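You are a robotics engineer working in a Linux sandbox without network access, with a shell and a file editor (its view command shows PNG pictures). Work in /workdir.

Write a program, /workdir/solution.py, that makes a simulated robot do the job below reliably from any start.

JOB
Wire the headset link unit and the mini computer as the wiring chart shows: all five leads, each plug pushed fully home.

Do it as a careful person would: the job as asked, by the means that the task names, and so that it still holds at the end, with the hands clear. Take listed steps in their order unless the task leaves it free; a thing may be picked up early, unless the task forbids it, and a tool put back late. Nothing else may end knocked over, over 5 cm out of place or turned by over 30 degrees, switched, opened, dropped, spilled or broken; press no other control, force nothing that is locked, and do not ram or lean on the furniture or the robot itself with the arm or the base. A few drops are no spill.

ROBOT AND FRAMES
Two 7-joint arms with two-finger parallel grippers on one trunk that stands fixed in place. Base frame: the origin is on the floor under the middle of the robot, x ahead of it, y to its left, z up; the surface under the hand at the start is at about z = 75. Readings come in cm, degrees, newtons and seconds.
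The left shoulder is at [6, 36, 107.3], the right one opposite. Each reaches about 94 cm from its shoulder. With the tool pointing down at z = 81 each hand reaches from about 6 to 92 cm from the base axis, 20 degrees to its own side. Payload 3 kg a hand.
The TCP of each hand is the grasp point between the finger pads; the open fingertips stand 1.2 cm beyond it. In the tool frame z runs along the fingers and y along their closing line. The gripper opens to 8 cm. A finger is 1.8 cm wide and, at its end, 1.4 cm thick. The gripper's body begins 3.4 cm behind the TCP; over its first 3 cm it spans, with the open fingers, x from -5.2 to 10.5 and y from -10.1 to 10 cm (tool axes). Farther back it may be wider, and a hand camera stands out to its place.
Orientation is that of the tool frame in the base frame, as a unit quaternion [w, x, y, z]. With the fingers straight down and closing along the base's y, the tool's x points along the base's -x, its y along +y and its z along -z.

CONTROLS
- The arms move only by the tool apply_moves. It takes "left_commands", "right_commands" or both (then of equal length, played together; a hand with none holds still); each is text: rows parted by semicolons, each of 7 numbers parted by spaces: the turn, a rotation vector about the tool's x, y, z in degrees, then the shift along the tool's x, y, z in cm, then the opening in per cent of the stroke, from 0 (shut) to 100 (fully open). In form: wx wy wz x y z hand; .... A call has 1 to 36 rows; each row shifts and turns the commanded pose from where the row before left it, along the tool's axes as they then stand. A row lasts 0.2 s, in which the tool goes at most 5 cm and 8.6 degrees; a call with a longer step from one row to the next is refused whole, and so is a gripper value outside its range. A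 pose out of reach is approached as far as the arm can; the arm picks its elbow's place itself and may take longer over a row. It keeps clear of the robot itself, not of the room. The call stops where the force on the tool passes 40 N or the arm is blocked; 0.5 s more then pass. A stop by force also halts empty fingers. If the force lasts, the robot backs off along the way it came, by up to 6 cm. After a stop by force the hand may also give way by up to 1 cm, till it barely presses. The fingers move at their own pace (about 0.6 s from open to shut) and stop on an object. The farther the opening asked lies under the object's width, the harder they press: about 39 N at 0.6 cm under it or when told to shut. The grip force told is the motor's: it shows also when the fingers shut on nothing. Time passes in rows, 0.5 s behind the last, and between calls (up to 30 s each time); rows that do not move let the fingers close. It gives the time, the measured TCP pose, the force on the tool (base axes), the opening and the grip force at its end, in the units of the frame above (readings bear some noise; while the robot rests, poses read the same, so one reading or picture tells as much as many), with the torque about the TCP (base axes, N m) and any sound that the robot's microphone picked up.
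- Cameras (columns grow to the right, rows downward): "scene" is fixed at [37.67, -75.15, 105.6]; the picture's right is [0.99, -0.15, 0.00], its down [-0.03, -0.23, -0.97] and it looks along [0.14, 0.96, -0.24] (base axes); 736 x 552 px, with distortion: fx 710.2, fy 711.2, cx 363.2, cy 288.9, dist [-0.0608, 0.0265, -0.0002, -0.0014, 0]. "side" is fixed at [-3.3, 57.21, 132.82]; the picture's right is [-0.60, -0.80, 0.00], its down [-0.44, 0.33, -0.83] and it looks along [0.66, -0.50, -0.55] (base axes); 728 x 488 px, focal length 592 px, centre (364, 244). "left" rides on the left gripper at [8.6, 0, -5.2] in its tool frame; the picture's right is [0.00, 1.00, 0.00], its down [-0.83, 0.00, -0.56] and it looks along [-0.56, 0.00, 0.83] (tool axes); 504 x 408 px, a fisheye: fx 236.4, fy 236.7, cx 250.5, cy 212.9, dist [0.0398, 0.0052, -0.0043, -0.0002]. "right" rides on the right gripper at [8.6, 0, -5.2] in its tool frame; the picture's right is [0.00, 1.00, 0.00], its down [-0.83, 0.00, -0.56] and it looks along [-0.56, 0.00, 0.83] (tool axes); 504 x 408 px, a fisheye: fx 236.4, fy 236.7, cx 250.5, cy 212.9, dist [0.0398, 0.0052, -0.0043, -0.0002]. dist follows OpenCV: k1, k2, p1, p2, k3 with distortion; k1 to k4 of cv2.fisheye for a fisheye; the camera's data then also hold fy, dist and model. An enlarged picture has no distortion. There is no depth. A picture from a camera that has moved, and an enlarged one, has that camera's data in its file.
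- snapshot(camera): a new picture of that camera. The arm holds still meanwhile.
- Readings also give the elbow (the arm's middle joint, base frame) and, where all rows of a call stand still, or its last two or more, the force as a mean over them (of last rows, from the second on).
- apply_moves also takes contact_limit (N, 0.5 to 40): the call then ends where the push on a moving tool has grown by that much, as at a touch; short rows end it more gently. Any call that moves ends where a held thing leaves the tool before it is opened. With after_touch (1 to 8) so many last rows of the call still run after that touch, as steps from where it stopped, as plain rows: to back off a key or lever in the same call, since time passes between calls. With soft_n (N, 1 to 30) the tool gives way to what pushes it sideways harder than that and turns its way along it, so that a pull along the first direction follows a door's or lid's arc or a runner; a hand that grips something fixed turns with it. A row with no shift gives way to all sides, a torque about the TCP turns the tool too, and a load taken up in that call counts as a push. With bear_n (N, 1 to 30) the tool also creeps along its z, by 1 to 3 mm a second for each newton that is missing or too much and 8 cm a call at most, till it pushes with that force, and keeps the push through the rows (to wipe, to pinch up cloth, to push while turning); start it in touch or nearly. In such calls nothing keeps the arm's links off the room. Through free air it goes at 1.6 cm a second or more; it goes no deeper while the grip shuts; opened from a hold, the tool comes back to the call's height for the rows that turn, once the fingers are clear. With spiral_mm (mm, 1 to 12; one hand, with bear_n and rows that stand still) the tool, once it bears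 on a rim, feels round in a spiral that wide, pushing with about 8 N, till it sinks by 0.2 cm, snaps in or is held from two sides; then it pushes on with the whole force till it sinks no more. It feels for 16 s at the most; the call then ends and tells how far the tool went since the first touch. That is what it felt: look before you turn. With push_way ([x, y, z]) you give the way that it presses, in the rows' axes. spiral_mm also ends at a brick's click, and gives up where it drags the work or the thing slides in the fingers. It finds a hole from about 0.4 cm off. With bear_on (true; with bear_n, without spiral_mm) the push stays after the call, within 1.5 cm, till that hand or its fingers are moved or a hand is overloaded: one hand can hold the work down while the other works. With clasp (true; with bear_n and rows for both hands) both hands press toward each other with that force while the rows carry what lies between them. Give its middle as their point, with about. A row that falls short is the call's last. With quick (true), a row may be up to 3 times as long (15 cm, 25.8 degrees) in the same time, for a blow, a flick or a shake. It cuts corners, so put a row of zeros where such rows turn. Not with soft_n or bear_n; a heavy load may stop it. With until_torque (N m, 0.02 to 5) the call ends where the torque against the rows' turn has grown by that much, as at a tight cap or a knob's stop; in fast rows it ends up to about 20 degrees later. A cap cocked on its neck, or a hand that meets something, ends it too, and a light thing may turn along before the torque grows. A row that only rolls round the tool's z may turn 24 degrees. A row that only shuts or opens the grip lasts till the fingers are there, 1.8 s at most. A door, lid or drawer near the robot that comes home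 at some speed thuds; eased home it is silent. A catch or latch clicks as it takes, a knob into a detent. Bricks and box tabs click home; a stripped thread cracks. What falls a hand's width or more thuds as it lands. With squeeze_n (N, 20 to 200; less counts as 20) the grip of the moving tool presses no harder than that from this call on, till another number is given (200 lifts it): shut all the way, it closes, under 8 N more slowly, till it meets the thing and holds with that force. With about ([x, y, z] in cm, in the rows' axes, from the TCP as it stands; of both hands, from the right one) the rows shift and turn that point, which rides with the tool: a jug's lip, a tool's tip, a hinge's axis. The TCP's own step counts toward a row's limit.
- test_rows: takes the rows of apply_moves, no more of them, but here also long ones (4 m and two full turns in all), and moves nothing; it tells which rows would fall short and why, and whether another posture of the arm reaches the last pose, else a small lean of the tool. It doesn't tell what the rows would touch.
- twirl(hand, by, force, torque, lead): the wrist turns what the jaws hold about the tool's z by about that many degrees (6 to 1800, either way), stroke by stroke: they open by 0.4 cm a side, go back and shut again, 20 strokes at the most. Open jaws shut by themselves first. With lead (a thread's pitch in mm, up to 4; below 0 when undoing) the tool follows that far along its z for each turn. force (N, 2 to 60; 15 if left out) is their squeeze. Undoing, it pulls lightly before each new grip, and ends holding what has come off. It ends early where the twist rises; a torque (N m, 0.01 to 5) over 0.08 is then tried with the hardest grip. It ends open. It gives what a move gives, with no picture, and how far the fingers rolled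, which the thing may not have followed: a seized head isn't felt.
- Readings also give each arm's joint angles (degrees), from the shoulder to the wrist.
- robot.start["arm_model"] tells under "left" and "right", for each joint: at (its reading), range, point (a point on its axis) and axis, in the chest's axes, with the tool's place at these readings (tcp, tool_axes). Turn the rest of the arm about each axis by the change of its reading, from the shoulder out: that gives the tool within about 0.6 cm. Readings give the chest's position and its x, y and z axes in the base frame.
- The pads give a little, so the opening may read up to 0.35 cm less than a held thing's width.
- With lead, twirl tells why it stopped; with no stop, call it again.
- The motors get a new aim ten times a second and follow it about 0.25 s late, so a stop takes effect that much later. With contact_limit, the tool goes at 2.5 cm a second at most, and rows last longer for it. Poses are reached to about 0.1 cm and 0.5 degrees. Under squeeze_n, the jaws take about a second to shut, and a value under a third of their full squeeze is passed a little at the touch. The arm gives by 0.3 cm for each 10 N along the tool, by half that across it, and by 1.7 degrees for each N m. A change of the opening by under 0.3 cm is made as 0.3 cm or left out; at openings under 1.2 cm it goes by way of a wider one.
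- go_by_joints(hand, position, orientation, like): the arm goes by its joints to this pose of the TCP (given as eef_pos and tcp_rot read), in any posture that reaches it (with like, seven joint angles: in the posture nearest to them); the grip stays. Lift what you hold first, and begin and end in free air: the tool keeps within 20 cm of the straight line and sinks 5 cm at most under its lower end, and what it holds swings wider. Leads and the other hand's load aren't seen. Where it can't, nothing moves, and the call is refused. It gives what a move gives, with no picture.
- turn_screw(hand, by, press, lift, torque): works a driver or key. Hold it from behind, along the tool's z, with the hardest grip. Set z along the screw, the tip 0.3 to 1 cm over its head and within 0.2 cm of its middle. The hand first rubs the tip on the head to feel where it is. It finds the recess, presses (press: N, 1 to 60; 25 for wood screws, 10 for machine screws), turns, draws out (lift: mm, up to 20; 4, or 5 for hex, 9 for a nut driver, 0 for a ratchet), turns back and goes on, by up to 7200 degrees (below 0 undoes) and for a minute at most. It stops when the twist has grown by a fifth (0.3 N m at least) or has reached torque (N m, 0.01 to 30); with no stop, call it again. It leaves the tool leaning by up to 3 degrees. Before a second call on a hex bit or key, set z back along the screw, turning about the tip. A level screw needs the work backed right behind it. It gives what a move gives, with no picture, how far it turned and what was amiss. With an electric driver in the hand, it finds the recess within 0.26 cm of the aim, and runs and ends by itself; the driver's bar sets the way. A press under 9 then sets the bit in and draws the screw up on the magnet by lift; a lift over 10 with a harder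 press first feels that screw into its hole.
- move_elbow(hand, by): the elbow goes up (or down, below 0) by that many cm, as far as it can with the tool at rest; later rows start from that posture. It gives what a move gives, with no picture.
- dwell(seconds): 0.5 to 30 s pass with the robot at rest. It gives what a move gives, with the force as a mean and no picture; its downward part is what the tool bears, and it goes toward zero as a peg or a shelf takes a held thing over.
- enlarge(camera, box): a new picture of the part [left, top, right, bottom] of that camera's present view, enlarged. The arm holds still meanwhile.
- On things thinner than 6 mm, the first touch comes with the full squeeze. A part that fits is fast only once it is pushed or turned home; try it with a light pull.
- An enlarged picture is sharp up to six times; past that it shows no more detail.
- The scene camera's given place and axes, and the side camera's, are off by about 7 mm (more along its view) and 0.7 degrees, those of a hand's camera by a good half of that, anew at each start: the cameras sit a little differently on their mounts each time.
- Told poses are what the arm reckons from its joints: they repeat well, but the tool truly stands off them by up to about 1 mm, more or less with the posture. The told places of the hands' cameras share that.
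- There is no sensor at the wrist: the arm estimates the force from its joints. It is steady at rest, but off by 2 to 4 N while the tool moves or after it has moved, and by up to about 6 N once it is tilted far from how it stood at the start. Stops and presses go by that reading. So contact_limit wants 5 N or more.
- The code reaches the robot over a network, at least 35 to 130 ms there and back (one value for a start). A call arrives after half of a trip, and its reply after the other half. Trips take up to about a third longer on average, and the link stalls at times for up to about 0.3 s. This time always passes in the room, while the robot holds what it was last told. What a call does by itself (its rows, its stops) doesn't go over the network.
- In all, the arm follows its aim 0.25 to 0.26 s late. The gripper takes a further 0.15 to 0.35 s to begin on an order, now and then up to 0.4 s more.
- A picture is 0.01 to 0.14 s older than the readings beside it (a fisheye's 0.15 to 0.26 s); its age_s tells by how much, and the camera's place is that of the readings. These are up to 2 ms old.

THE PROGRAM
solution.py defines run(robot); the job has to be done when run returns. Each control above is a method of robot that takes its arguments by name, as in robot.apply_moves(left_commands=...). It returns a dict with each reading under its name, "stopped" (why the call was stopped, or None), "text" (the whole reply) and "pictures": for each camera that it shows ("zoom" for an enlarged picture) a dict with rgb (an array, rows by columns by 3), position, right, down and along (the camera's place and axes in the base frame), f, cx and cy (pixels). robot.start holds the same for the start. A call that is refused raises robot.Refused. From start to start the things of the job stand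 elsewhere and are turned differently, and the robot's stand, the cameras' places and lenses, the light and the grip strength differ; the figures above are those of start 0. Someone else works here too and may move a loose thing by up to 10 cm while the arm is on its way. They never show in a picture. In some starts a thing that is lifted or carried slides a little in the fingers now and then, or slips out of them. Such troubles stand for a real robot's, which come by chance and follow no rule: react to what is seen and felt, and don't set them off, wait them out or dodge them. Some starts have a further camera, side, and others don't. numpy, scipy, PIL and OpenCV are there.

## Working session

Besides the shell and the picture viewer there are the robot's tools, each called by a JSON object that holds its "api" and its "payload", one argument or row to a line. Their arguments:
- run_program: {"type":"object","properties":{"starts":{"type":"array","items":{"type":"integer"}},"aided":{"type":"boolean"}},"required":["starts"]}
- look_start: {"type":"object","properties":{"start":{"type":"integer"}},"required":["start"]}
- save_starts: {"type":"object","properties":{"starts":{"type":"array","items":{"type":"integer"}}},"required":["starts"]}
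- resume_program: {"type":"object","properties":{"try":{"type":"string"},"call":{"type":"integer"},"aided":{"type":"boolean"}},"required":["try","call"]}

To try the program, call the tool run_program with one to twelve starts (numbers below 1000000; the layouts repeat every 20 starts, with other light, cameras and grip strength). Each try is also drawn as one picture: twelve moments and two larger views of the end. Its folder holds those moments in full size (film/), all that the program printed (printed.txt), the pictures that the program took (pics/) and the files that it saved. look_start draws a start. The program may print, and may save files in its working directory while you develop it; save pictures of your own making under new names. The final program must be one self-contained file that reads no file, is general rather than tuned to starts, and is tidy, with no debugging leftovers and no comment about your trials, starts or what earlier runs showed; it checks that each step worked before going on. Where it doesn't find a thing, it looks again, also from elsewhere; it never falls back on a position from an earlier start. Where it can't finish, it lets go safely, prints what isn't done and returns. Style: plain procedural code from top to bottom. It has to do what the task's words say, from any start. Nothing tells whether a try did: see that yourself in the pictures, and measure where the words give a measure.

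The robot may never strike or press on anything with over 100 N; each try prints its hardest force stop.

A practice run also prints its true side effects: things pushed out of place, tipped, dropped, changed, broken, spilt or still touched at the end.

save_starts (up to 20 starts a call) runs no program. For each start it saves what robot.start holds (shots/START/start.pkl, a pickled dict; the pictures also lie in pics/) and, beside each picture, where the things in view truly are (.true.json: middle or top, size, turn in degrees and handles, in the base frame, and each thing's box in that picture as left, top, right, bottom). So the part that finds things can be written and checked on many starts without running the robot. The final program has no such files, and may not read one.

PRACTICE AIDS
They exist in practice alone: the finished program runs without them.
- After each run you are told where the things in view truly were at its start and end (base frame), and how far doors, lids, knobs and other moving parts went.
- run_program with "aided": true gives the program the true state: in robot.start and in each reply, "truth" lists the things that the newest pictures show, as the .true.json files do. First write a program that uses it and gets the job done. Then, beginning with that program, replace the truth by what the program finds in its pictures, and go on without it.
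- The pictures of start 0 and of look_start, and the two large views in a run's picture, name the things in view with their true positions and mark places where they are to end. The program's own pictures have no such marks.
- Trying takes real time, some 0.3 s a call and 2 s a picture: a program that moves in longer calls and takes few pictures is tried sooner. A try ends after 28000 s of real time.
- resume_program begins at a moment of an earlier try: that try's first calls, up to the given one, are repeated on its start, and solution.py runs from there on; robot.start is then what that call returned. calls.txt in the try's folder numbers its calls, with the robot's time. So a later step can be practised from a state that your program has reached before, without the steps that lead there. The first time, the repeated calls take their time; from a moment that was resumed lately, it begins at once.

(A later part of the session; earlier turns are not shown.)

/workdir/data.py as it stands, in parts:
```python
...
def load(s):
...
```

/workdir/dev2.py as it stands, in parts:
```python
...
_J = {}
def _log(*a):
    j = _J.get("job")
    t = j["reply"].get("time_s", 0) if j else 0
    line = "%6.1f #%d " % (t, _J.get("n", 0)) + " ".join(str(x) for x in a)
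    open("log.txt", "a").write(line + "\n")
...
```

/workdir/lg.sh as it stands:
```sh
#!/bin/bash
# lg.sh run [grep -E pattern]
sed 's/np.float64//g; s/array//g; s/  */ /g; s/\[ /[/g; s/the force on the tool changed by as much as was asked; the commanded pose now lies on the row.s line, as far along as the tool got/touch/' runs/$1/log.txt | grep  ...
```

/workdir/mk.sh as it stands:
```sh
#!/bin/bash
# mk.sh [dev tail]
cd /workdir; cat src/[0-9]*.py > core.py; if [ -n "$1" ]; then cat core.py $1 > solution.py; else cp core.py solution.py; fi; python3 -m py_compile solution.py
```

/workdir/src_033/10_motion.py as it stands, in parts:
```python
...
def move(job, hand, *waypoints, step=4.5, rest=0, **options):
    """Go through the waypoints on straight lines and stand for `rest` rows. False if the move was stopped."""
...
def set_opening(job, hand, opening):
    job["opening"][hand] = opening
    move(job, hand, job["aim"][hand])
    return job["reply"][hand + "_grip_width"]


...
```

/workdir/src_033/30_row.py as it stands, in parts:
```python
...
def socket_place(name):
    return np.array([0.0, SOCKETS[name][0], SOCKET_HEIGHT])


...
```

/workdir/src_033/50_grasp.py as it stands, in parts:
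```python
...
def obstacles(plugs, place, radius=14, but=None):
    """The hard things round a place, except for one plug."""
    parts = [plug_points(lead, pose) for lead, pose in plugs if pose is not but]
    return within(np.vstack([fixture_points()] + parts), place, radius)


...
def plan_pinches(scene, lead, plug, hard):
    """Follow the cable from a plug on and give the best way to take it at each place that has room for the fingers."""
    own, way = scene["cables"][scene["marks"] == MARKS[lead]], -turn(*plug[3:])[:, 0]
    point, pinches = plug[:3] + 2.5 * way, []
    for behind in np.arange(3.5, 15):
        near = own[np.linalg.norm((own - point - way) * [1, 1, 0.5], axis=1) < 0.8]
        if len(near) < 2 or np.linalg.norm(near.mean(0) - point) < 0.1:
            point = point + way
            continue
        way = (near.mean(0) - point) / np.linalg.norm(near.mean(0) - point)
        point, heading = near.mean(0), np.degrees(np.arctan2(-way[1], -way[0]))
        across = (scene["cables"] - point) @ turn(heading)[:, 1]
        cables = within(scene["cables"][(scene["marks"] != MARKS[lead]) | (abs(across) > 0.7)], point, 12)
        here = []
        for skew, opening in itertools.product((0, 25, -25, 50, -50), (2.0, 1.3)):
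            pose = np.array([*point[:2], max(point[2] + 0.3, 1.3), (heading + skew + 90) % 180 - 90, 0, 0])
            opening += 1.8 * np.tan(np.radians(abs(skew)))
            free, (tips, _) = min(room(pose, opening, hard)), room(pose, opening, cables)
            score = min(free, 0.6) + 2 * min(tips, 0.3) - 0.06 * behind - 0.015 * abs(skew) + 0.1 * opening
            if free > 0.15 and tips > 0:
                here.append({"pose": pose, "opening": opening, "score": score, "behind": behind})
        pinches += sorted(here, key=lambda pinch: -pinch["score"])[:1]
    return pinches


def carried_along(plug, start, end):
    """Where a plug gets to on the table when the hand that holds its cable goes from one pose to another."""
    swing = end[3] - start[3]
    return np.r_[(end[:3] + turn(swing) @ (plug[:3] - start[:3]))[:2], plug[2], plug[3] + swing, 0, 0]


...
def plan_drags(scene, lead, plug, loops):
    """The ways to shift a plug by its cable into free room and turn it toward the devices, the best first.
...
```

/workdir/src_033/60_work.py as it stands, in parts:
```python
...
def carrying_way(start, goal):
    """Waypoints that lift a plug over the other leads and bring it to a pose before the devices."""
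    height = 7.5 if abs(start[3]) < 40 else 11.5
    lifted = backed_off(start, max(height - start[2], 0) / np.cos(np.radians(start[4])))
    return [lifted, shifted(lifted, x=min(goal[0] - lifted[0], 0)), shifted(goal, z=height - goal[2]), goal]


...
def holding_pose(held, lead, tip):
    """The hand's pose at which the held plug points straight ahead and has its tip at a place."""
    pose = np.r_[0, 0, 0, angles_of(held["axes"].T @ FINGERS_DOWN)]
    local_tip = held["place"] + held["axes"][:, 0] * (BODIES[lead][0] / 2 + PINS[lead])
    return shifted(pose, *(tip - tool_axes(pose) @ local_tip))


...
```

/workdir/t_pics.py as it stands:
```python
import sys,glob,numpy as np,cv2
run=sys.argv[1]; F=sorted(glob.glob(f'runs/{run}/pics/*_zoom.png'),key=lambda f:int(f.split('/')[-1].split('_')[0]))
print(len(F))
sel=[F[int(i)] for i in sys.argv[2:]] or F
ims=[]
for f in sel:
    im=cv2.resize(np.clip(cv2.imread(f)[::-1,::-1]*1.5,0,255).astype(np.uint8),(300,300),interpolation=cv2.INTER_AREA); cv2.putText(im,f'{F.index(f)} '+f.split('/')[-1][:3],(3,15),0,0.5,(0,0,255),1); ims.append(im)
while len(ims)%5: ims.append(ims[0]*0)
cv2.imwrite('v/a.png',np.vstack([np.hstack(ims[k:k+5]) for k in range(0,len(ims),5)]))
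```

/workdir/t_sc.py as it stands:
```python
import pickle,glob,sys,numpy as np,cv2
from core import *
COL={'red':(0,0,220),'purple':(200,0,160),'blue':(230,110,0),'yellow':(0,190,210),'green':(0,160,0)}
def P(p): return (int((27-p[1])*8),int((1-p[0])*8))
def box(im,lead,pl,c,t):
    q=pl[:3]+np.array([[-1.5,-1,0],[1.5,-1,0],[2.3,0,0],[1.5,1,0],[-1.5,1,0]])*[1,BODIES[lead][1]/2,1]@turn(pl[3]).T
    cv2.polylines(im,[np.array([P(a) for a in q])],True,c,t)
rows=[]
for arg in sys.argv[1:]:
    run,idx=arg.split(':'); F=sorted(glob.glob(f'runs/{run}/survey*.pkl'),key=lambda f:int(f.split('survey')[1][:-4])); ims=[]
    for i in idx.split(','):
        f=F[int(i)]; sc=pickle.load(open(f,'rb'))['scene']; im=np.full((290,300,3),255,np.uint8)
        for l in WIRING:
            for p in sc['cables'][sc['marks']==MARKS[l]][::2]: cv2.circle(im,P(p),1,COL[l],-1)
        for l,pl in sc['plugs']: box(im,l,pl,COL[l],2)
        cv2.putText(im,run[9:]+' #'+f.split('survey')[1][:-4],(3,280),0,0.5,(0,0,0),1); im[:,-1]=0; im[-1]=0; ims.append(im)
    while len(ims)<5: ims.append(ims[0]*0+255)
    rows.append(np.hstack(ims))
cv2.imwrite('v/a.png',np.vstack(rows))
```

View /workdir/v/a.png

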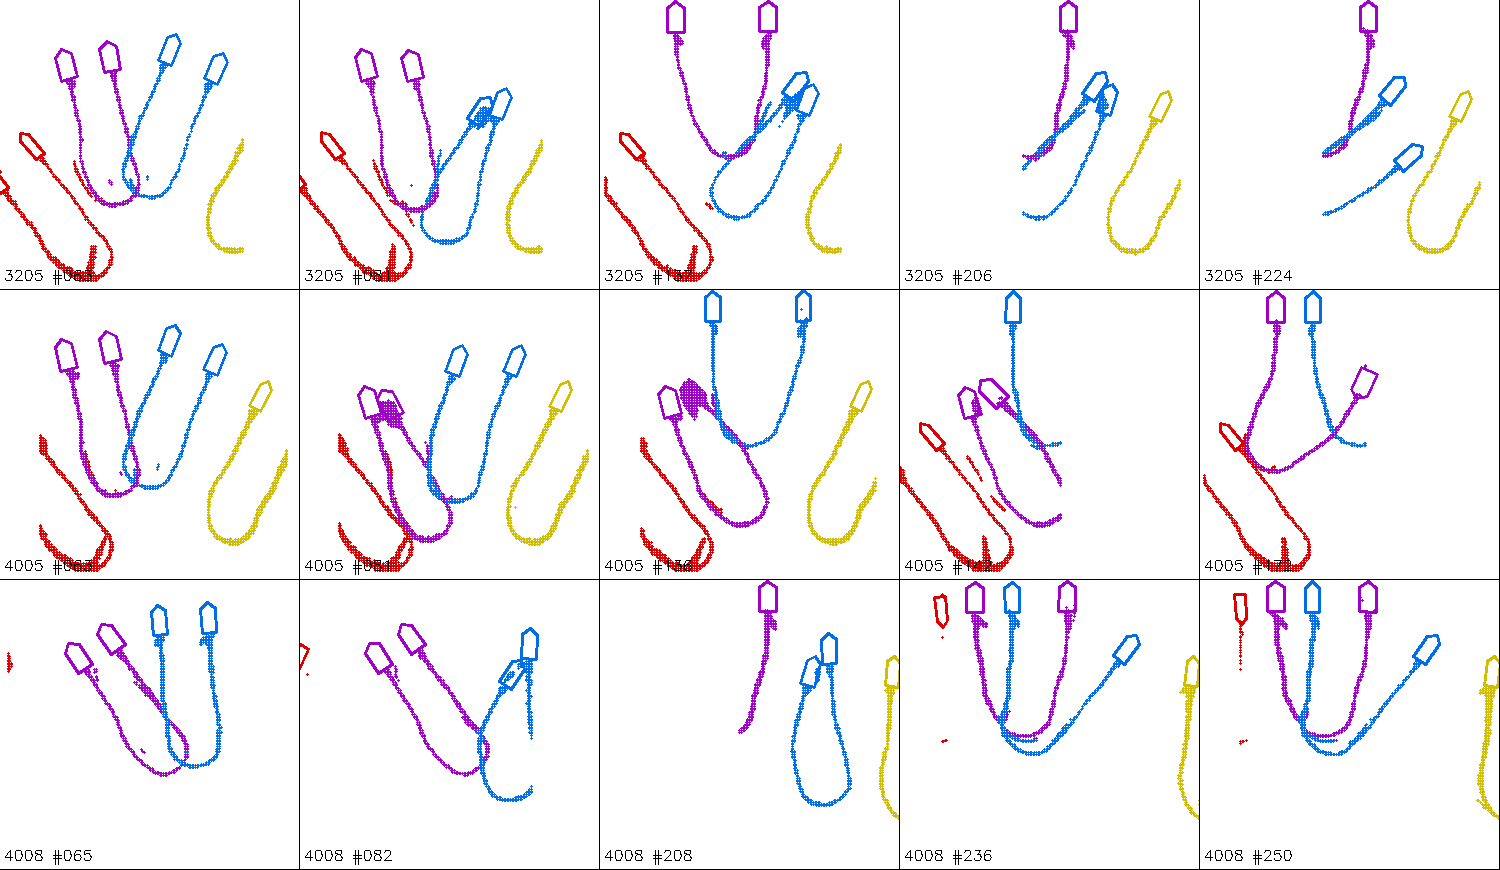

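```bash
cd /workdir && python3 - <<'E'
def rep(a,b):
    global s
    assert s.count(a)==1,a
    s=s.replace(a,b)
p='src/50_grasp.py'; s=open(p).read()
rep('''    for behind in np.arange(3.5, 15):
''','''    for behind in np.arange(3.5, 24):
        if behind > 15 and len(pinches) > 1:
            break
''')
open(p,'w').write(s)
E
./mk.sh; cat > t_far.py <<'E'
import pickle,glob,numpy as np
from core import *
np.set_printoptions(suppress=True,precision=1,linewidth=200)
for f,lead in (('032_start3205/survey028','blue'),('032_start3205/survey034','blue'),('032_start3205/survey012','blue'),('030_start3205/survey012','blue'),('021_start219/survey225','blue'),('031_start3205/survey012','blue')):
    sc=pickle.load(open(f'runs/{f}.pkl','rb'))['scene']; plug=sc['loose'][lead][0]
    print(f,plug,[(p['behind'],p['pose'][[0,1,3]]) for p in plan_pinches(sc,lead,plug,obstacles(sc['plugs'],plug,26,plug))])
    for d in plan_drags(sc,lead,plug,[])[:3]: print('    ',d['behind'],'%.1f'%d['score'],(d['goal']-d['start'])[[0,1,3]],carried_along(plug,d['start'],d['goal'])[[0,1,3]])
E
python3 t_far.py; python3 t_sc.py 032_start3205:1,2,3 >/dev/null
```

```text
032_start3205/survey028 [ -2.3   5.4   0.8 -28.6   4.6 -11.7] [(np.float64(17.5), array([-18.1,   8.9,  42.5])), (np.float64(18.5), array([-18.5,   8.1,  59.6]))]
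     17.5 -5.1 [-1.4 -2.6 45. ] [-5.8 15.  16.4]
     17.5 -10.8 [  2.6   4.8 -45. ] [ -6.7   0.1 -73.6]
     17.5 -12.7 [ -1.4  -2.6 -20. ] [ -5.9  -2.4 -48.6]
032_start3205/survey034 [ -2.2   5.4   0.8 -27.3   0.8 -10.7] [(np.float64(17.5), array([-18.1,   8.9,  42. ])), (np.float64(18.5), array([-18.5,   8.1,  61. ]))]
     17.5 -5.3 [-1.4 -2.7 45. ] [-5.7 14.9 17.7]
     17.5 -10.5 [  2.5   4.9 -45. ] [ -6.9   0.1 -72.3]
     17.5 -12.7 [ -1.4  -2.7 -20. ] [ -5.8  -2.5 -47.3]
032_start3205/survey012 [ -3.9   4.3   0.8 -17.2  -1.7   8. ] [(np.float64(17.5), array([-19.4,   7.7,  44.9])), (np.float64(18.5), array([-19.8,   6.9,  66.5]))]
     17.5 -4.7 [ 0.7 -2.9 45. ] [-5.4 13.4 27.8]
     17.5 -11.6 [  4.    3.7 -45. ] [ -6.8  -2.  -62.2]
     18.5 -12.9 [  4.    3.7 -45. ] [ -6.3  -2.5 -62.2]
030_start3205/survey012 [ -3.9   4.3   0.9 -17.   -5.3   3.7] [(np.float64(17.5), array([-19.4,   7.7,  45.2])), (np.float64(18.5), array([-19.8,   7. ,  62.9]))]
     17.5 -11.5 [  4.    3.7 -45. ] [ -6.8  -1.9 -62. ]
     17.5 -12.0 [ -0.9  -2.9 -20. ] [ -6.9  -3.6 -37. ]
     18.5 -12.7 [  4.    3.7 -45. ] [ -6.4  -2.4 -62. ]
021_start219/survey225 [-5.2  5.7  0.5  9.4  4.2 -1.5] []
031_start3205/survey012 [-13.8   1.1   2.1 -73.2  -0.5  88.2] []
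```

View /workdir/v/a.png

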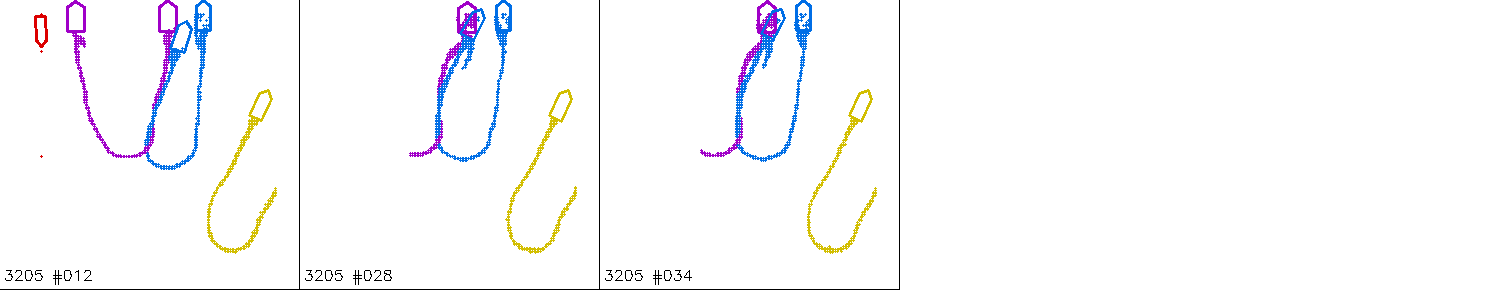

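```bash
cd /workdir && ./mk.sh dev5.py; ls runs/032_start3205 | tr '\n' ' ' | cut -c1-200
```

```text
calls.txt film.png fit015.pkl fit042.pkl fit044.pkl fit046.pkl fit048.pkl log.txt printed.txt solution.py survey006.pkl survey012.pkl survey028.pkl survey034.pkl survey040.pkl 
```

{"api": "resume_program", "payload": {
  "try": "032_start3205",
  "call": 235
}}

```text
start 3205: the program ran to its end; ended at 522 s after 136 calls; force stops 0; side effects: none; picture: runs/034_start3205/film.png
truly, at the start (base frame, cm): red lead middle [28.6, 19.4, 75.2]; red plug middle [35.3, 28.4, 75.6], turned -53.0 degrees; red plug middle [39.0, 23.5, 75.6], turned -53.0 degrees; purple lead middle [38.9, 14.3, 75.4]; purple plug middle [49.0, 19.2, 75.6], turned -77.0 degrees; purple plug middle [50.0, 13.7, 75.6], turned -79.0 degrees; blue lead middle [39.7, 7.5, 75.4]; blue plug middle [50.9, 6.4, 75.5], turned -111.0 degrees; blue plug middle [48.5, 0.6, 75.5], turned -112.0 degrees; yellow lead middle [32.9, -3.2, 75.3]; yellow plug middle [44.2, -5.2, 75.7], turned -116.0 degrees; yellow plug middle [41.5, -10.7, 75.7], turned -116.0 degrees; green lead middle [33.5, -30.2, 75.3]; green plug middle [41.5, -21.9, 75.6], turned -60.0 degrees; green plug middle [44.6, -27.3, 75.6], turned -60.0 degrees; wiring chart middle [77.0, 10.9, 92.8], turned -98.0 degrees
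truly, at the end (base frame, cm): red lead middle [44.4, 27.1, 77.3]; red plug middle [55.0, 31.5, 79.2], turned -90.0 degrees; red plug middle [54.9, 22.6, 79.3], turned -90.0 degrees; purple lead middle [47.7, 13.7, 78.0]; purple plug middle [54.9, 18.0, 79.2], turned -90.0 degrees; purple plug middle [54.8, 6.7, 79.4], turned -95.0 degrees; blue lead middle [44.6, 8.0, 77.0]; blue plug middle [54.9, 13.4, 79.1], turned -89.0 degrees; blue plug middle [54.9, 2.1, 79.2], turned -90.0 degrees; yellow lead middle [32.9, -3.2, 75.3]; yellow plug middle [44.2, -5.2, 75.7], turned -116.0 degrees; yellow plug middle [41.5, -10.7, 75.7], turned -116.0 degrees; green lead middle [33.5, -30.2, 75.3]; green plug middle [41.5, -21.9, 75.6], turned -60.0 degrees; green plug middle [44.6, -27.3, 75.6], turned -60.0 degrees; sorter panel middle [51.0, -47.6, 81.1], turned 0.0 degrees
All five leads are plugged home.
```

```bash
cd /workdir && ./lg.sh 034_start3205 'state|plan|DRAG|take|STOP|held|plug_in|inspect|LAY' 150 | sed -E "s/[][(),']//g"; python3 t_pics.py 034_start3205 $(python3 - <<'E'
import glob,json
F=sorted(glob.glob('runs/034_start3205/pics/*_zoom.json'),key=lambda f:int(f.split('/')[-1].split('_')[0]))
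out=[];n=0
for i,f in enumerate(F):
    z=json.load(open(f))['position'][2]-75
    if abs(z-27)<0.7:
        n+=1
        if n%3==2 and i>3: out.append(i)
    else: out.append(i)
print(*out[:15])
E
)
```

```text
 327.2 #12 state blue in 0.24 -2.3 5.4 0.8 -28.2 5.6 -14.4 todo link DATA
 327.2 #12 plan link DATA None
 327.2 #13 DRAG blue behind 17.5 score -7.7 -17.9 9. 39.9 -1.4 -2.6 45.  from -2.3 5.4 -28.2 to -5.7 14.9 16.8
 337.9 #18 take True -0.06 -0.04 -0.  0.26 0.37 -67 -50 119 142 82 43 25
 359.4 #29 state blue in 0.2 -4.2 6.7 0.8 -21.6 -2. -14.2 todo link DATA
 359.4 #30 plan link DATA -5.1 7.  1.6 -21.6 24.  0.  3.4 -2.45 False
 359.4 #31 DRAG blue behind 15.5 score -1.7 -18.3 8.3 49.2 -3. -0.4 20.  from -4.2 6.7 -21.6 to -7.5 11.2 -1.6
 370.6 #36 take True -0.04 -0.03 0.07 0.26 0.37 -73 -42 126 143 75 34 38
 419.8 #67 state blue in 0.18 -7.5 8.4 0.9 -17. -5.9 -12.3 todo link DATA
 419.8 #68 plan link DATA -8.3 8.7 1.6 -17.  18.  0.  3.4 -2.35 False
 419.8 #69 DRAG blue behind 12.5 score 0.9 -19.1 9.2 26.1 -2.9 0.9 20.  from -7.5 8.4 -17.  to -10.8 13.3 3. 
 430.3 #74 take True 0.02 -0.01 -0.02 0.26 0.37 -62 -53 117 144 85 46 11
 452.1 #85 state blue in 0.18 -10. 8.7 0.7 -14.2 -5.4 -2.1 todo link DATA
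 452.1 #86 plan link DATA -10.8 8.9 1.6 -14.2 18.  0.  3.4 -2.23 False
 463.2 #92 take True -0.01 0.02 0.06 1.7 1.8 1.1 -87 -42 137 136 98 14 -50
 466.4 #94 held 0. 0.11 0.12 -0.01 -1.44 0.01
 481.0 #101 STOP left stopped in row 2 left hand: it sank and bears again or is held from two sides; the commanded pose is now the measured one -3
 481.0 #101 SPIRAL "left joints allow a turn about the tools z of: 280.0 -140.0" the left tool went since the first touch: 0.16 -0.09 0.06
 486.3 #107 held -0.02 -0.01 -0.07 0.03 0.24 0.11
 493.9 #115 plug_in link DATA True
 509.6 #124 state blue in 0.02 0.16 todo 
 512.9 #126 inspect link DATA 0.02 1.14
 514.8 #128 inspect computer HEADSET 0.04 0.07
 517.0 #130 inspect link VIDEO -0.03 -0.38
 518.9 #132 inspect computer VIDEO 0.12 -5.23
34
```

View /workdir/v/a.png

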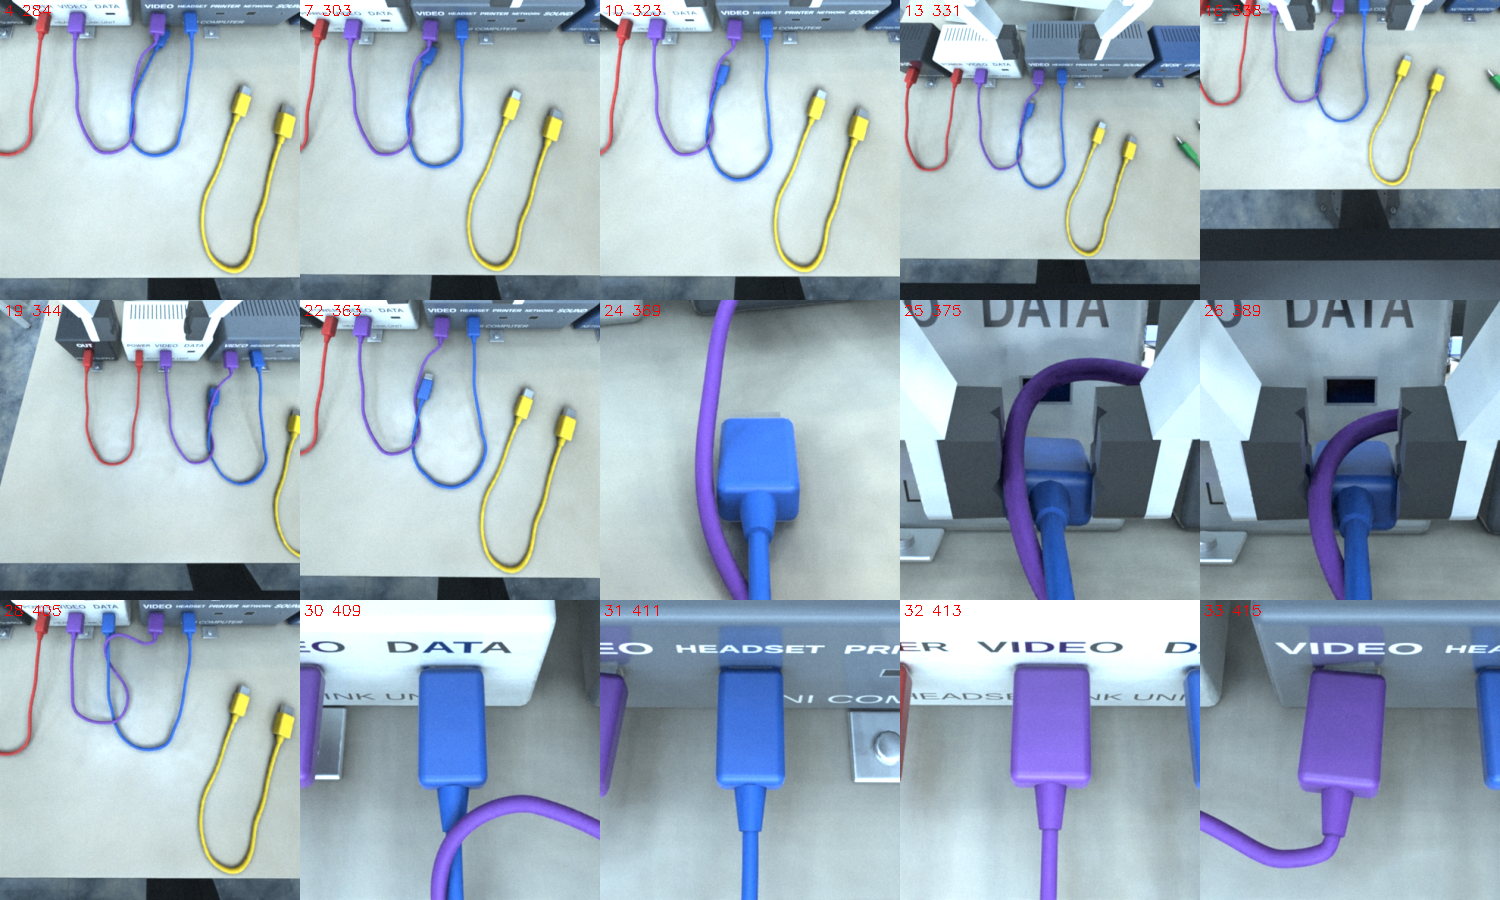

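```bash
cd /workdir && cp -r src src_034 && cat > dev6_tail.py <<'E'
import random
_plug_in = plug_in
def plug_in(job, hand, lead, socket, held):
    done = _J.setdefault("forced", set())
    mode = random.SystemRandom().choice(["lay", "lay", "drop", "drop", None, None, None]) if socket not in done else None
    done.add(socket)
    if mode is None:
        return _plug_in(job, hand, lead, socket, held)
    way = carrying_way(job["aim"][hand], holding_pose(held, lead, socket_place(socket) - [2.5, 0, 1.15]))
    if mode == "lay":
        move(job, hand, *way, step=2.5, rest=3)
    else:
        move(job, hand, way[0], way[1], (way[1] + way[2]) / 2, step=2.5)
        set_opening(job, hand, 3.5); set_opening(job, hand, 0.0)
    _log(" FORCED", mode, socket)
    return False
E
cat dev2.py dev6_tail.py > dev6.py; ./mk.sh dev6.py
```

```text
(no output)
```

{"api": "run_program", "payload": {
  "starts": [4100,4103,4107,4110,4114,4117]
}}

```text
start 4100: the program ran to its end; ended at 936 s after 639 calls; force stops 0; side effects: none; picture: runs/035_start4100/film.png
truly, at the start (base frame, cm): red lead middle [38.8, 37.4, 75.2]; red plug middle [49.9, 38.6, 75.6], turned -100.0 degrees; red plug middle [48.9, 32.5, 75.6], turned -100.0 degrees; purple lead middle [44.6, 17.9, 75.4]; purple plug middle [53.6, 24.7, 75.6], turned -67.0 degrees; purple plug middle [55.7, 18.9, 75.6], turned -69.0 degrees; blue lead middle [48.5, 13.5, 75.3]; blue plug middle [59.6, 12.8, 75.5], turned -109.0 degrees; blue plug middle [57.6, 6.9, 75.5], turned -109.0 degrees; yellow lead middle [38.1, -1.4, 75.4]; yellow plug middle [49.4, 0.2, 75.7], turned -94.0 degrees; yellow plug middle [48.7, -5.7, 75.7], turned -98.0 degrees; green lead middle [41.8, -9.4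, 75.3]; green plug middle [52.7, -12.7, 75.6], turned -121.0 degrees; green plug middle [49.6, -18.0, 75.6], turned -123.0 degrees; sorter panel middle [61.0, -42.6, 81.1], turned 0.0 degrees
truly, at the end (base frame, cm): red lead middle [54.4, 32.0, 77.2]; red plug middle [65.0, 36.5, 79.2], turned -90.0 degrees; red plug middle [65.0, 27.6, 79.2], turned -90.0 degrees; purple lead middle [54.6, 17.4, 77.2]; purple plug middle [64.9, 23.0, 79.2], turned -90.0 degrees; purple plug middle [64.9, 11.5, 79.2], turned -89.0 degrees; blue lead middle [54.5, 12.7, 77.3]; blue plug middle [64.9, 18.4, 79.2], turned -90.0 degrees; blue plug middle [64.9, 7.1, 79.2], turned -90.0 degrees; yellow lead middle [54.6, -6.9, 77.2]; yellow plug middle [65.1, -1.7, 79.2], turned -90.0 degrees; yellow plug middle [65.1, -13.0, 79.2], turned -91.0 degrees; green lead middle [55.4, -15.9, 77.2]; green plug middle [65.2, -6.1, 79.2], turned -90.0 degrees; green plug middle [65.2, -25.8, 79.2], turned -90.0 degrees; sorter panel middle [61.0, -42.6, 81.1], turned 0.0 degrees
All five leads are plugged home.

start 4103: the program ran to its end; ended at 887 s after 651 calls; force stops 0; side effects: none; picture: runs/035_start4103/film.png
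truly, at the start (base frame, cm): red lead middle [42.6, 27.5, 75.3]; red plug middle [53.8, 29.0, 75.6], turned -98.0 degrees; red plug middle [52.9, 22.8, 75.6], turned -98.0 degrees; purple lead middle [38.2, 11.9, 75.3]; purple plug middle [49.3, 13.9, 75.6], turned -96.0 degrees; purple plug middle [48.7, 7.7, 75.6], turned -96.0 degrees; blue lead middle [44.6, -10.9, 75.9]; blue plug middle [55.7, -10.1, 75.5], turned -103.0 degrees; blue plug middle [54.3, -16.2, 75.5], turned -103.0 degrees; yellow lead middle [34.1, -7.0, 75.3]; yellow plug middle [45.4, -8.6, 75.7], turned -114.0 degrees; yellow plug middle [42.9, -14.2, 75.7], turned -114.0 degrees; green lead middle [32.2, -22.7, 75.2]; green plug middle [43.7, -22.0, 75.6], turned -102.0 degrees; green plug middle [42.4, -28.0, 75.6], turned -102.0 degrees; sorter panel middle [56.0, -52.6, 81.1], turned 0.0 degrees
truly, at the end (base frame, cm): red lead middle [49.4, 22.0, 77.1]; red plug middle [59.9, 26.5, 79.1], turned -90.0 degrees; red plug middle [60.0, 17.6, 79.2], turned -90.0 degrees; purple lead middle [49.6, 7.2, 77.2]; purple plug middle [59.9, 13.0, 79.2], turned -90.0 degrees; purple plug middle [59.9, 1.5, 79.2], turned -90.0 degrees; blue lead middle [49.6, 2.6, 77.6]; blue plug middle [59.9, 8.4, 79.2], turned -90.0 degrees; blue plug middle [59.9, -2.9, 79.2], turned -90.0 degrees; yellow lead middle [49.6, -17.1, 77.1]; yellow plug middle [60.2, -11.7, 79.2], turned -90.0 degrees; yellow plug middle [60.2, -23.0, 79.2], turned -90.0 degrees; green lead middle [50.4, -26.0, 77.4]; green plug middle [60.2, -16.1, 79.2], turned -90.0 degrees; green plug middle [60.2, -35.8, 79.2], turned -90.0 degrees; sorter panel middle [56.0, -52.6, 81.1], turned 0.0 degrees
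All five leads are plugged home.

start 4107: the program ran to its end; ended at 877 s after 633 calls; force stops 0; side effects: none; picture: runs/035_start4107/film.png
truly, at the start (base frame, cm): red lead middle [43.3, 21.6, 75.3]; red plug middle [52.7, 27.8, 75.6], turned -72.0 degrees; red plug middle [54.6, 21.9, 75.6], turned -72.0 degrees; purple lead middle [39.6, 2.5, 75.2]; purple plug middle [50.7, 4.1, 75.6], turned -98.0 degrees; purple plug middle [49.9, -2.1, 75.6], turned -98.0 degrees; blue lead middle [48.5, -1.6, 75.3]; blue plug middle [58.1, 4.8, 75.5], turned -80.0 degrees; blue plug middle [59.2, -1.3, 75.5], turned -80.0 degrees; yellow lead middle [50.3, -18.3, 75.3]; yellow plug middle [58.7, -10.6, 75.7], turned -64.0 degrees; yellow plug middle [61.5, -16.1, 75.7], turned -65.0 degrees; green lead middle [46.3, -26.6, 75.4]; green plug middle [57.5, -25.8, 75.6], turned -97.0 degrees; green plug middle [57.0, -28.1, 75.6], turned -86.0 degrees; sorter panel middle [61.0, -52.7, 81.1], turned 0.0 degrees
truly, at the end (base frame, cm): red lead middle [54.4, 22.0, 77.2]; red plug middle [65.0, 26.5, 79.2], turned -90.0 degrees; red plug middle [65.0, 17.6, 79.2], turned -90.0 degrees; purple lead middle [54.6, 7.3, 77.2]; purple plug middle [64.9, 13.0, 79.2], turned -90.0 degrees; purple plug middle [64.9, 1.5, 79.2], turned -90.0 degrees; blue lead middle [54.7, 1.6, 77.3]; blue plug middle [64.9, 8.4, 79.2], turned -90.0 degrees; blue plug middle [64.9, -2.9, 79.2], turned -90.0 degrees; yellow lead middle [54.5, -17.3, 77.1]; yellow plug middle [65.1, -11.7, 79.2], turned -90.0 degrees; yellow plug middle [65.1, -23.0, 79.2], turned -90.0 degrees; green lead middle [55.4, -25.9, 77.5]; green plug middle [65.2, -16.1,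 79.2], turned -90.0 degrees; green plug middle [65.2, -35.8, 79.2], turned -90.0 degrees; sorter panel middle [61.0, -52.7, 81.1], turned 0.0 degrees
All five leads are plugged home.

start 4110: the program ran to its end; ended at 834 s after 564 calls; force stops 0; side effects: none; picture: runs/035_start4110/film.png
truly, at the start (base frame, cm): red lead middle [39.4, 39.8, 75.3]; red plug middle [50.7, 39.6, 75.6], turned -107.0 degrees; red plug middle [48.9, 33.6, 75.6], turned -107.0 degrees; purple lead middle [44.9, 18.2, 75.3]; purple plug middle [54.7, 23.8, 75.6], turned -76.0 degrees; purple plug middle [56.1, 17.7, 75.6], turned -74.0 degrees; blue lead middle [38.5, 12.1, 75.4]; blue plug middle [49.8, 10.9, 75.6], turned -112.0 degrees; blue plug middle [47.0, 4.9, 75.5], turned -114.0 degrees; yellow lead middle [45.5, 0.3, 75.3]; yellow plug middle [56.9, -1.1, 75.7], turned -113.0 degrees; yellow plug middle [54.4, -6.8, 75.7], turned -113.0 degrees; green lead middle [30.6, -16.1, 75.1]; green plug middle [41.1, -11.5, 75.6], turned -82.0 degrees; green plug middle [41.9, -17.6, 75.6], turned -82.0 degrees; sorter panel middle [56.0, -42.7, 81.1], turned 0.0 degrees
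truly, at the end (base frame, cm): red lead middle [49.4, 32.0, 77.1]; red plug middle [60.0, 36.5, 79.2], turned -90.0 degrees; red plug middle [60.0, 27.6, 79.2], turned -90.0 degrees; purple lead middle [49.5, 17.3, 77.3]; purple plug middle [59.9, 23.0, 79.2], turned -90.0 degrees; purple plug middle [59.9, 11.5, 79.2], turned -90.0 degrees; blue lead middle [49.6, 12.6, 77.2]; blue plug middle [59.9, 18.4, 79.2], turned -90.0 degrees; blue plug middle [59.9, 7.1, 79.2], turned -90.0 degrees; yellow lead middle [49.6, -7.4, 77.1]; yellow plug middle [60.1, -1.7, 79.2], turned -90.0 degrees; yellow plug middle [60.1, -13.0, 79.2], turned -90.0 degrees; green lead middle [50.4, -15.9, 77.4]; green plug middle [60.2, -6.1, 79.2], turned -90.0 degrees; green plug middle [60.2, -25.8, 79.2], turned -90.0 degrees; sorter panel middle [56.0, -42.7, 81.1], turned 0.0 degrees
All five leads are plugged home.

start 4114: the program ran to its end; ended at 792 s after 553 calls; force stops 0; side effects: none; picture: runs/035_start4114/film.png
truly, at the start (base frame, cm): red lead middle [40.1, 28.7, 75.3]; red plug middle [51.3, 28.8, 75.6], turned -106.0 degrees; red plug middle [49.6, 22.8, 75.6], turned -106.0 degrees; purple lead middle [35.6, 2.4, 75.3]; purple plug middle [43.1, 10.8, 75.6], turned -58.0 degrees; purple plug middle [46.4, 5.6, 75.6], turned -58.0 degrees; blue lead middle [44.0, -3.3, 75.3]; blue plug middle [55.2, -2.1, 75.5], turned -100.0 degrees; blue plug middle [54.1, -8.2, 75.5], turned -100.0 degrees; yellow lead middle [34.3, -9.5, 75.3]; yellow plug middle [45.7, -9.0, 75.7], turned -104.0 degrees; yellow plug middle [44.3, -15.1, 75.7], turned -104.0 degrees; green lead middle [36.4, -35.3, 75.3]; green plug middle [43.8, -26.5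, 75.6], turned -56.0 degrees; green plug middle [47.3, -31.7, 75.6], turned -56.0 degrees; sorter panel middle [56.0, -52.6, 81.1], turned 0.0 degrees
truly, at the end (base frame, cm): red lead middle [49.4, 22.0, 77.2]; red plug middle [60.0, 26.5, 79.2], turned -90.0 degrees; red plug middle [60.0, 17.6, 79.2], turned -90.0 degrees; purple lead middle [49.5, 7.3, 77.2]; purple plug middle [59.9, 13.0, 79.2], turned -90.0 degrees; purple plug middle [59.9, 1.5, 79.2], turned -90.0 degrees; blue lead middle [49.5, 2.8, 77.4]; blue plug middle [59.9, 8.4, 79.2], turned -90.0 degrees; blue plug middle [59.9, -2.9, 79.2], turned -90.0 degrees; yellow lead middle [49.6, -17.3, 77.1]; yellow plug middle [60.1, -11.7, 79.2], turned -90.0 degrees; yellow plug middle [60.2, -23.0, 79.2], turned -90.0 degrees; green lead middle [50.4, -25.9, 77.5]; green plug middle [60.2, -16.1, 79.2], turned -90.0 degrees; green plug middle [60.2, -35.8, 79.2], turned -90.0 degrees; sorter panel middle [56.0, -52.6, 81.1], turned 0.0 degrees
All five leads are plugged home.

start 4117: the program ran to its end; ended at 637 s after 462 calls; force stops 0; side effects: none; picture: runs/035_start4117/film.png
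truly, at the start (base frame, cm): red lead middle [42.1, 30.3, 75.3]; red plug middle [53.4, 30.9, 75.6], turned -103.0 degrees; red plug middle [51.9, 24.8, 75.6], turned -103.0 degrees; purple lead middle [32.7, 20.8, 75.2]; purple plug middle [43.8, 19.6, 75.6], turned -112.0 degrees; purple plug middle [41.5, 13.9, 75.6], turned -112.0 degrees; blue lead middle [38.1, 4.2, 75.3]; blue plug middle [48.9, 7.2, 75.5], turned -91.0 degrees; blue plug middle [48.9, 1.0, 75.5], turned -91.0 degrees; yellow lead middle [40.2, -9.3, 75.3]; yellow plug middle [51.7, -9.2, 75.7], turned -106.0 degrees; yellow plug middle [50.0, -15.2, 75.7], turned -106.0 degrees; green lead middle [44.7, -22.8, 75.3]; green plug middle [56.1, -23.3, 75.6], turned -108.0 degrees; green plug middle [54.2, -29.2, 75.6], turned -108.0 degrees; wiring chart middle [81.0, 4.5, 92.8], turned -93.0 degrees
truly, at the end (base frame, cm): red lead middle [49.4, 27.0, 77.2]; red plug middle [60.0, 31.5, 79.2], turned -90.0 degrees; red plug middle [60.0, 22.6, 79.2], turned -90.0 degrees; purple lead middle [49.5, 12.2, 77.3]; purple plug middle [59.9, 18.0, 79.2], turned -90.0 degrees; purple plug middle [59.9, 6.5, 79.2], turned -90.0 degrees; blue lead middle [49.6, 7.8, 77.2]; blue plug middle [59.9, 13.4, 79.2], turned -90.0 degrees; blue plug middle [59.9, 2.1, 79.2], turned -90.0 degrees; yellow lead middle [49.6, -12.3, 77.1]; yellow plug middle [60.1, -6.7, 79.2], turned -90.0 degrees; yellow plug middle [60.2, -18.0, 79.2], turned -90.0 degrees; green lead middle [50.4, -20.9, 77.5]; green plug middle [60.2, -11.1, 79.2], turned -90.0 degrees; green plug middle [60.2, -30.8, 79.2], turned -90.0 degrees; sorter panel middle [56.0, -47.6, 81.1], turned 0.0 degrees
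All five leads are plugged home.
```

```bash
cd /workdir && cat mk.sh && ./mk.sh && wc -l solution.py && awk 'length>120' solution.py | head && diff -r src src_034 && echo same && grep -n "open(\|pickle\|truth\|FORCED" solution.py | head
```

```text
#!/bin/bash
# mk.sh [dev tail]
cd /workdir; cat src/[0-9]*.py > core.py; if [ -n "$1" ]; then cat core.py $1 > solution.py; else cp core.py solution.py; fi; python3 -m py_compile solution.py
1265 solution.py
same
```

```bash
cd /workdir && ls runs | tail -20; ls
```

```text
029_start3817
029_start3919
030_start3205
031_start3205
032_start3205
033_start3205
033_start4001
033_start4005
033_start4008
033_start4012
033_start4013
033_start4016
033_start4019
034_start3205
035_start4100
035_start4103
035_start4107
035_start4110
035_start4114
035_start4117
__pycache__
arm.py
base.py
body.py
brief.sh
cal1.pkl
cal1.py
cal2.py
cal3.py
col.py
core.py
core_old.py
data.py
dev1.py
dev2.py
dev3.py
dev4.py
dev5.py
dev5_tail.py
dev6.py
dev6_tail.py
hall.pkl
lg.sh
lib.py
mk.sh
mont.py
odd.sh
pics
runs
shots
showfit.py
sol_016.py
sol_final1.py
sol_final2.py
solution.py
src
src_014
src_016
src_021
src_022
src_031
src_033
src_034
src_final1
src_final2
start0
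sv.py
t_a.py
t_big.py
t_cal.py
t_chart.py
t_d.py
t_dr.py
t_e.py
t_e2.py
t_e3.py
t_end.py
t_ev.py
t_ev2.py
t_far.py
t_first.py
t_h.py
t_h2.py
t_h3.py
t_hall.py
t_hm.py
t_hv.py
t_l.py
t_lane.py
t_ns.py
t_o.py
t_p.py
t_pad.py
t_pad2.py
t_pics.py
t_recal.py
t_row.py
t_row2.py
t_rp.py
t_rp2.py
t_s.py
t_sc.py
t_seq.py
t_sp.py
t_t.py
t_v.py
t_w.py
t_y.py
v
```

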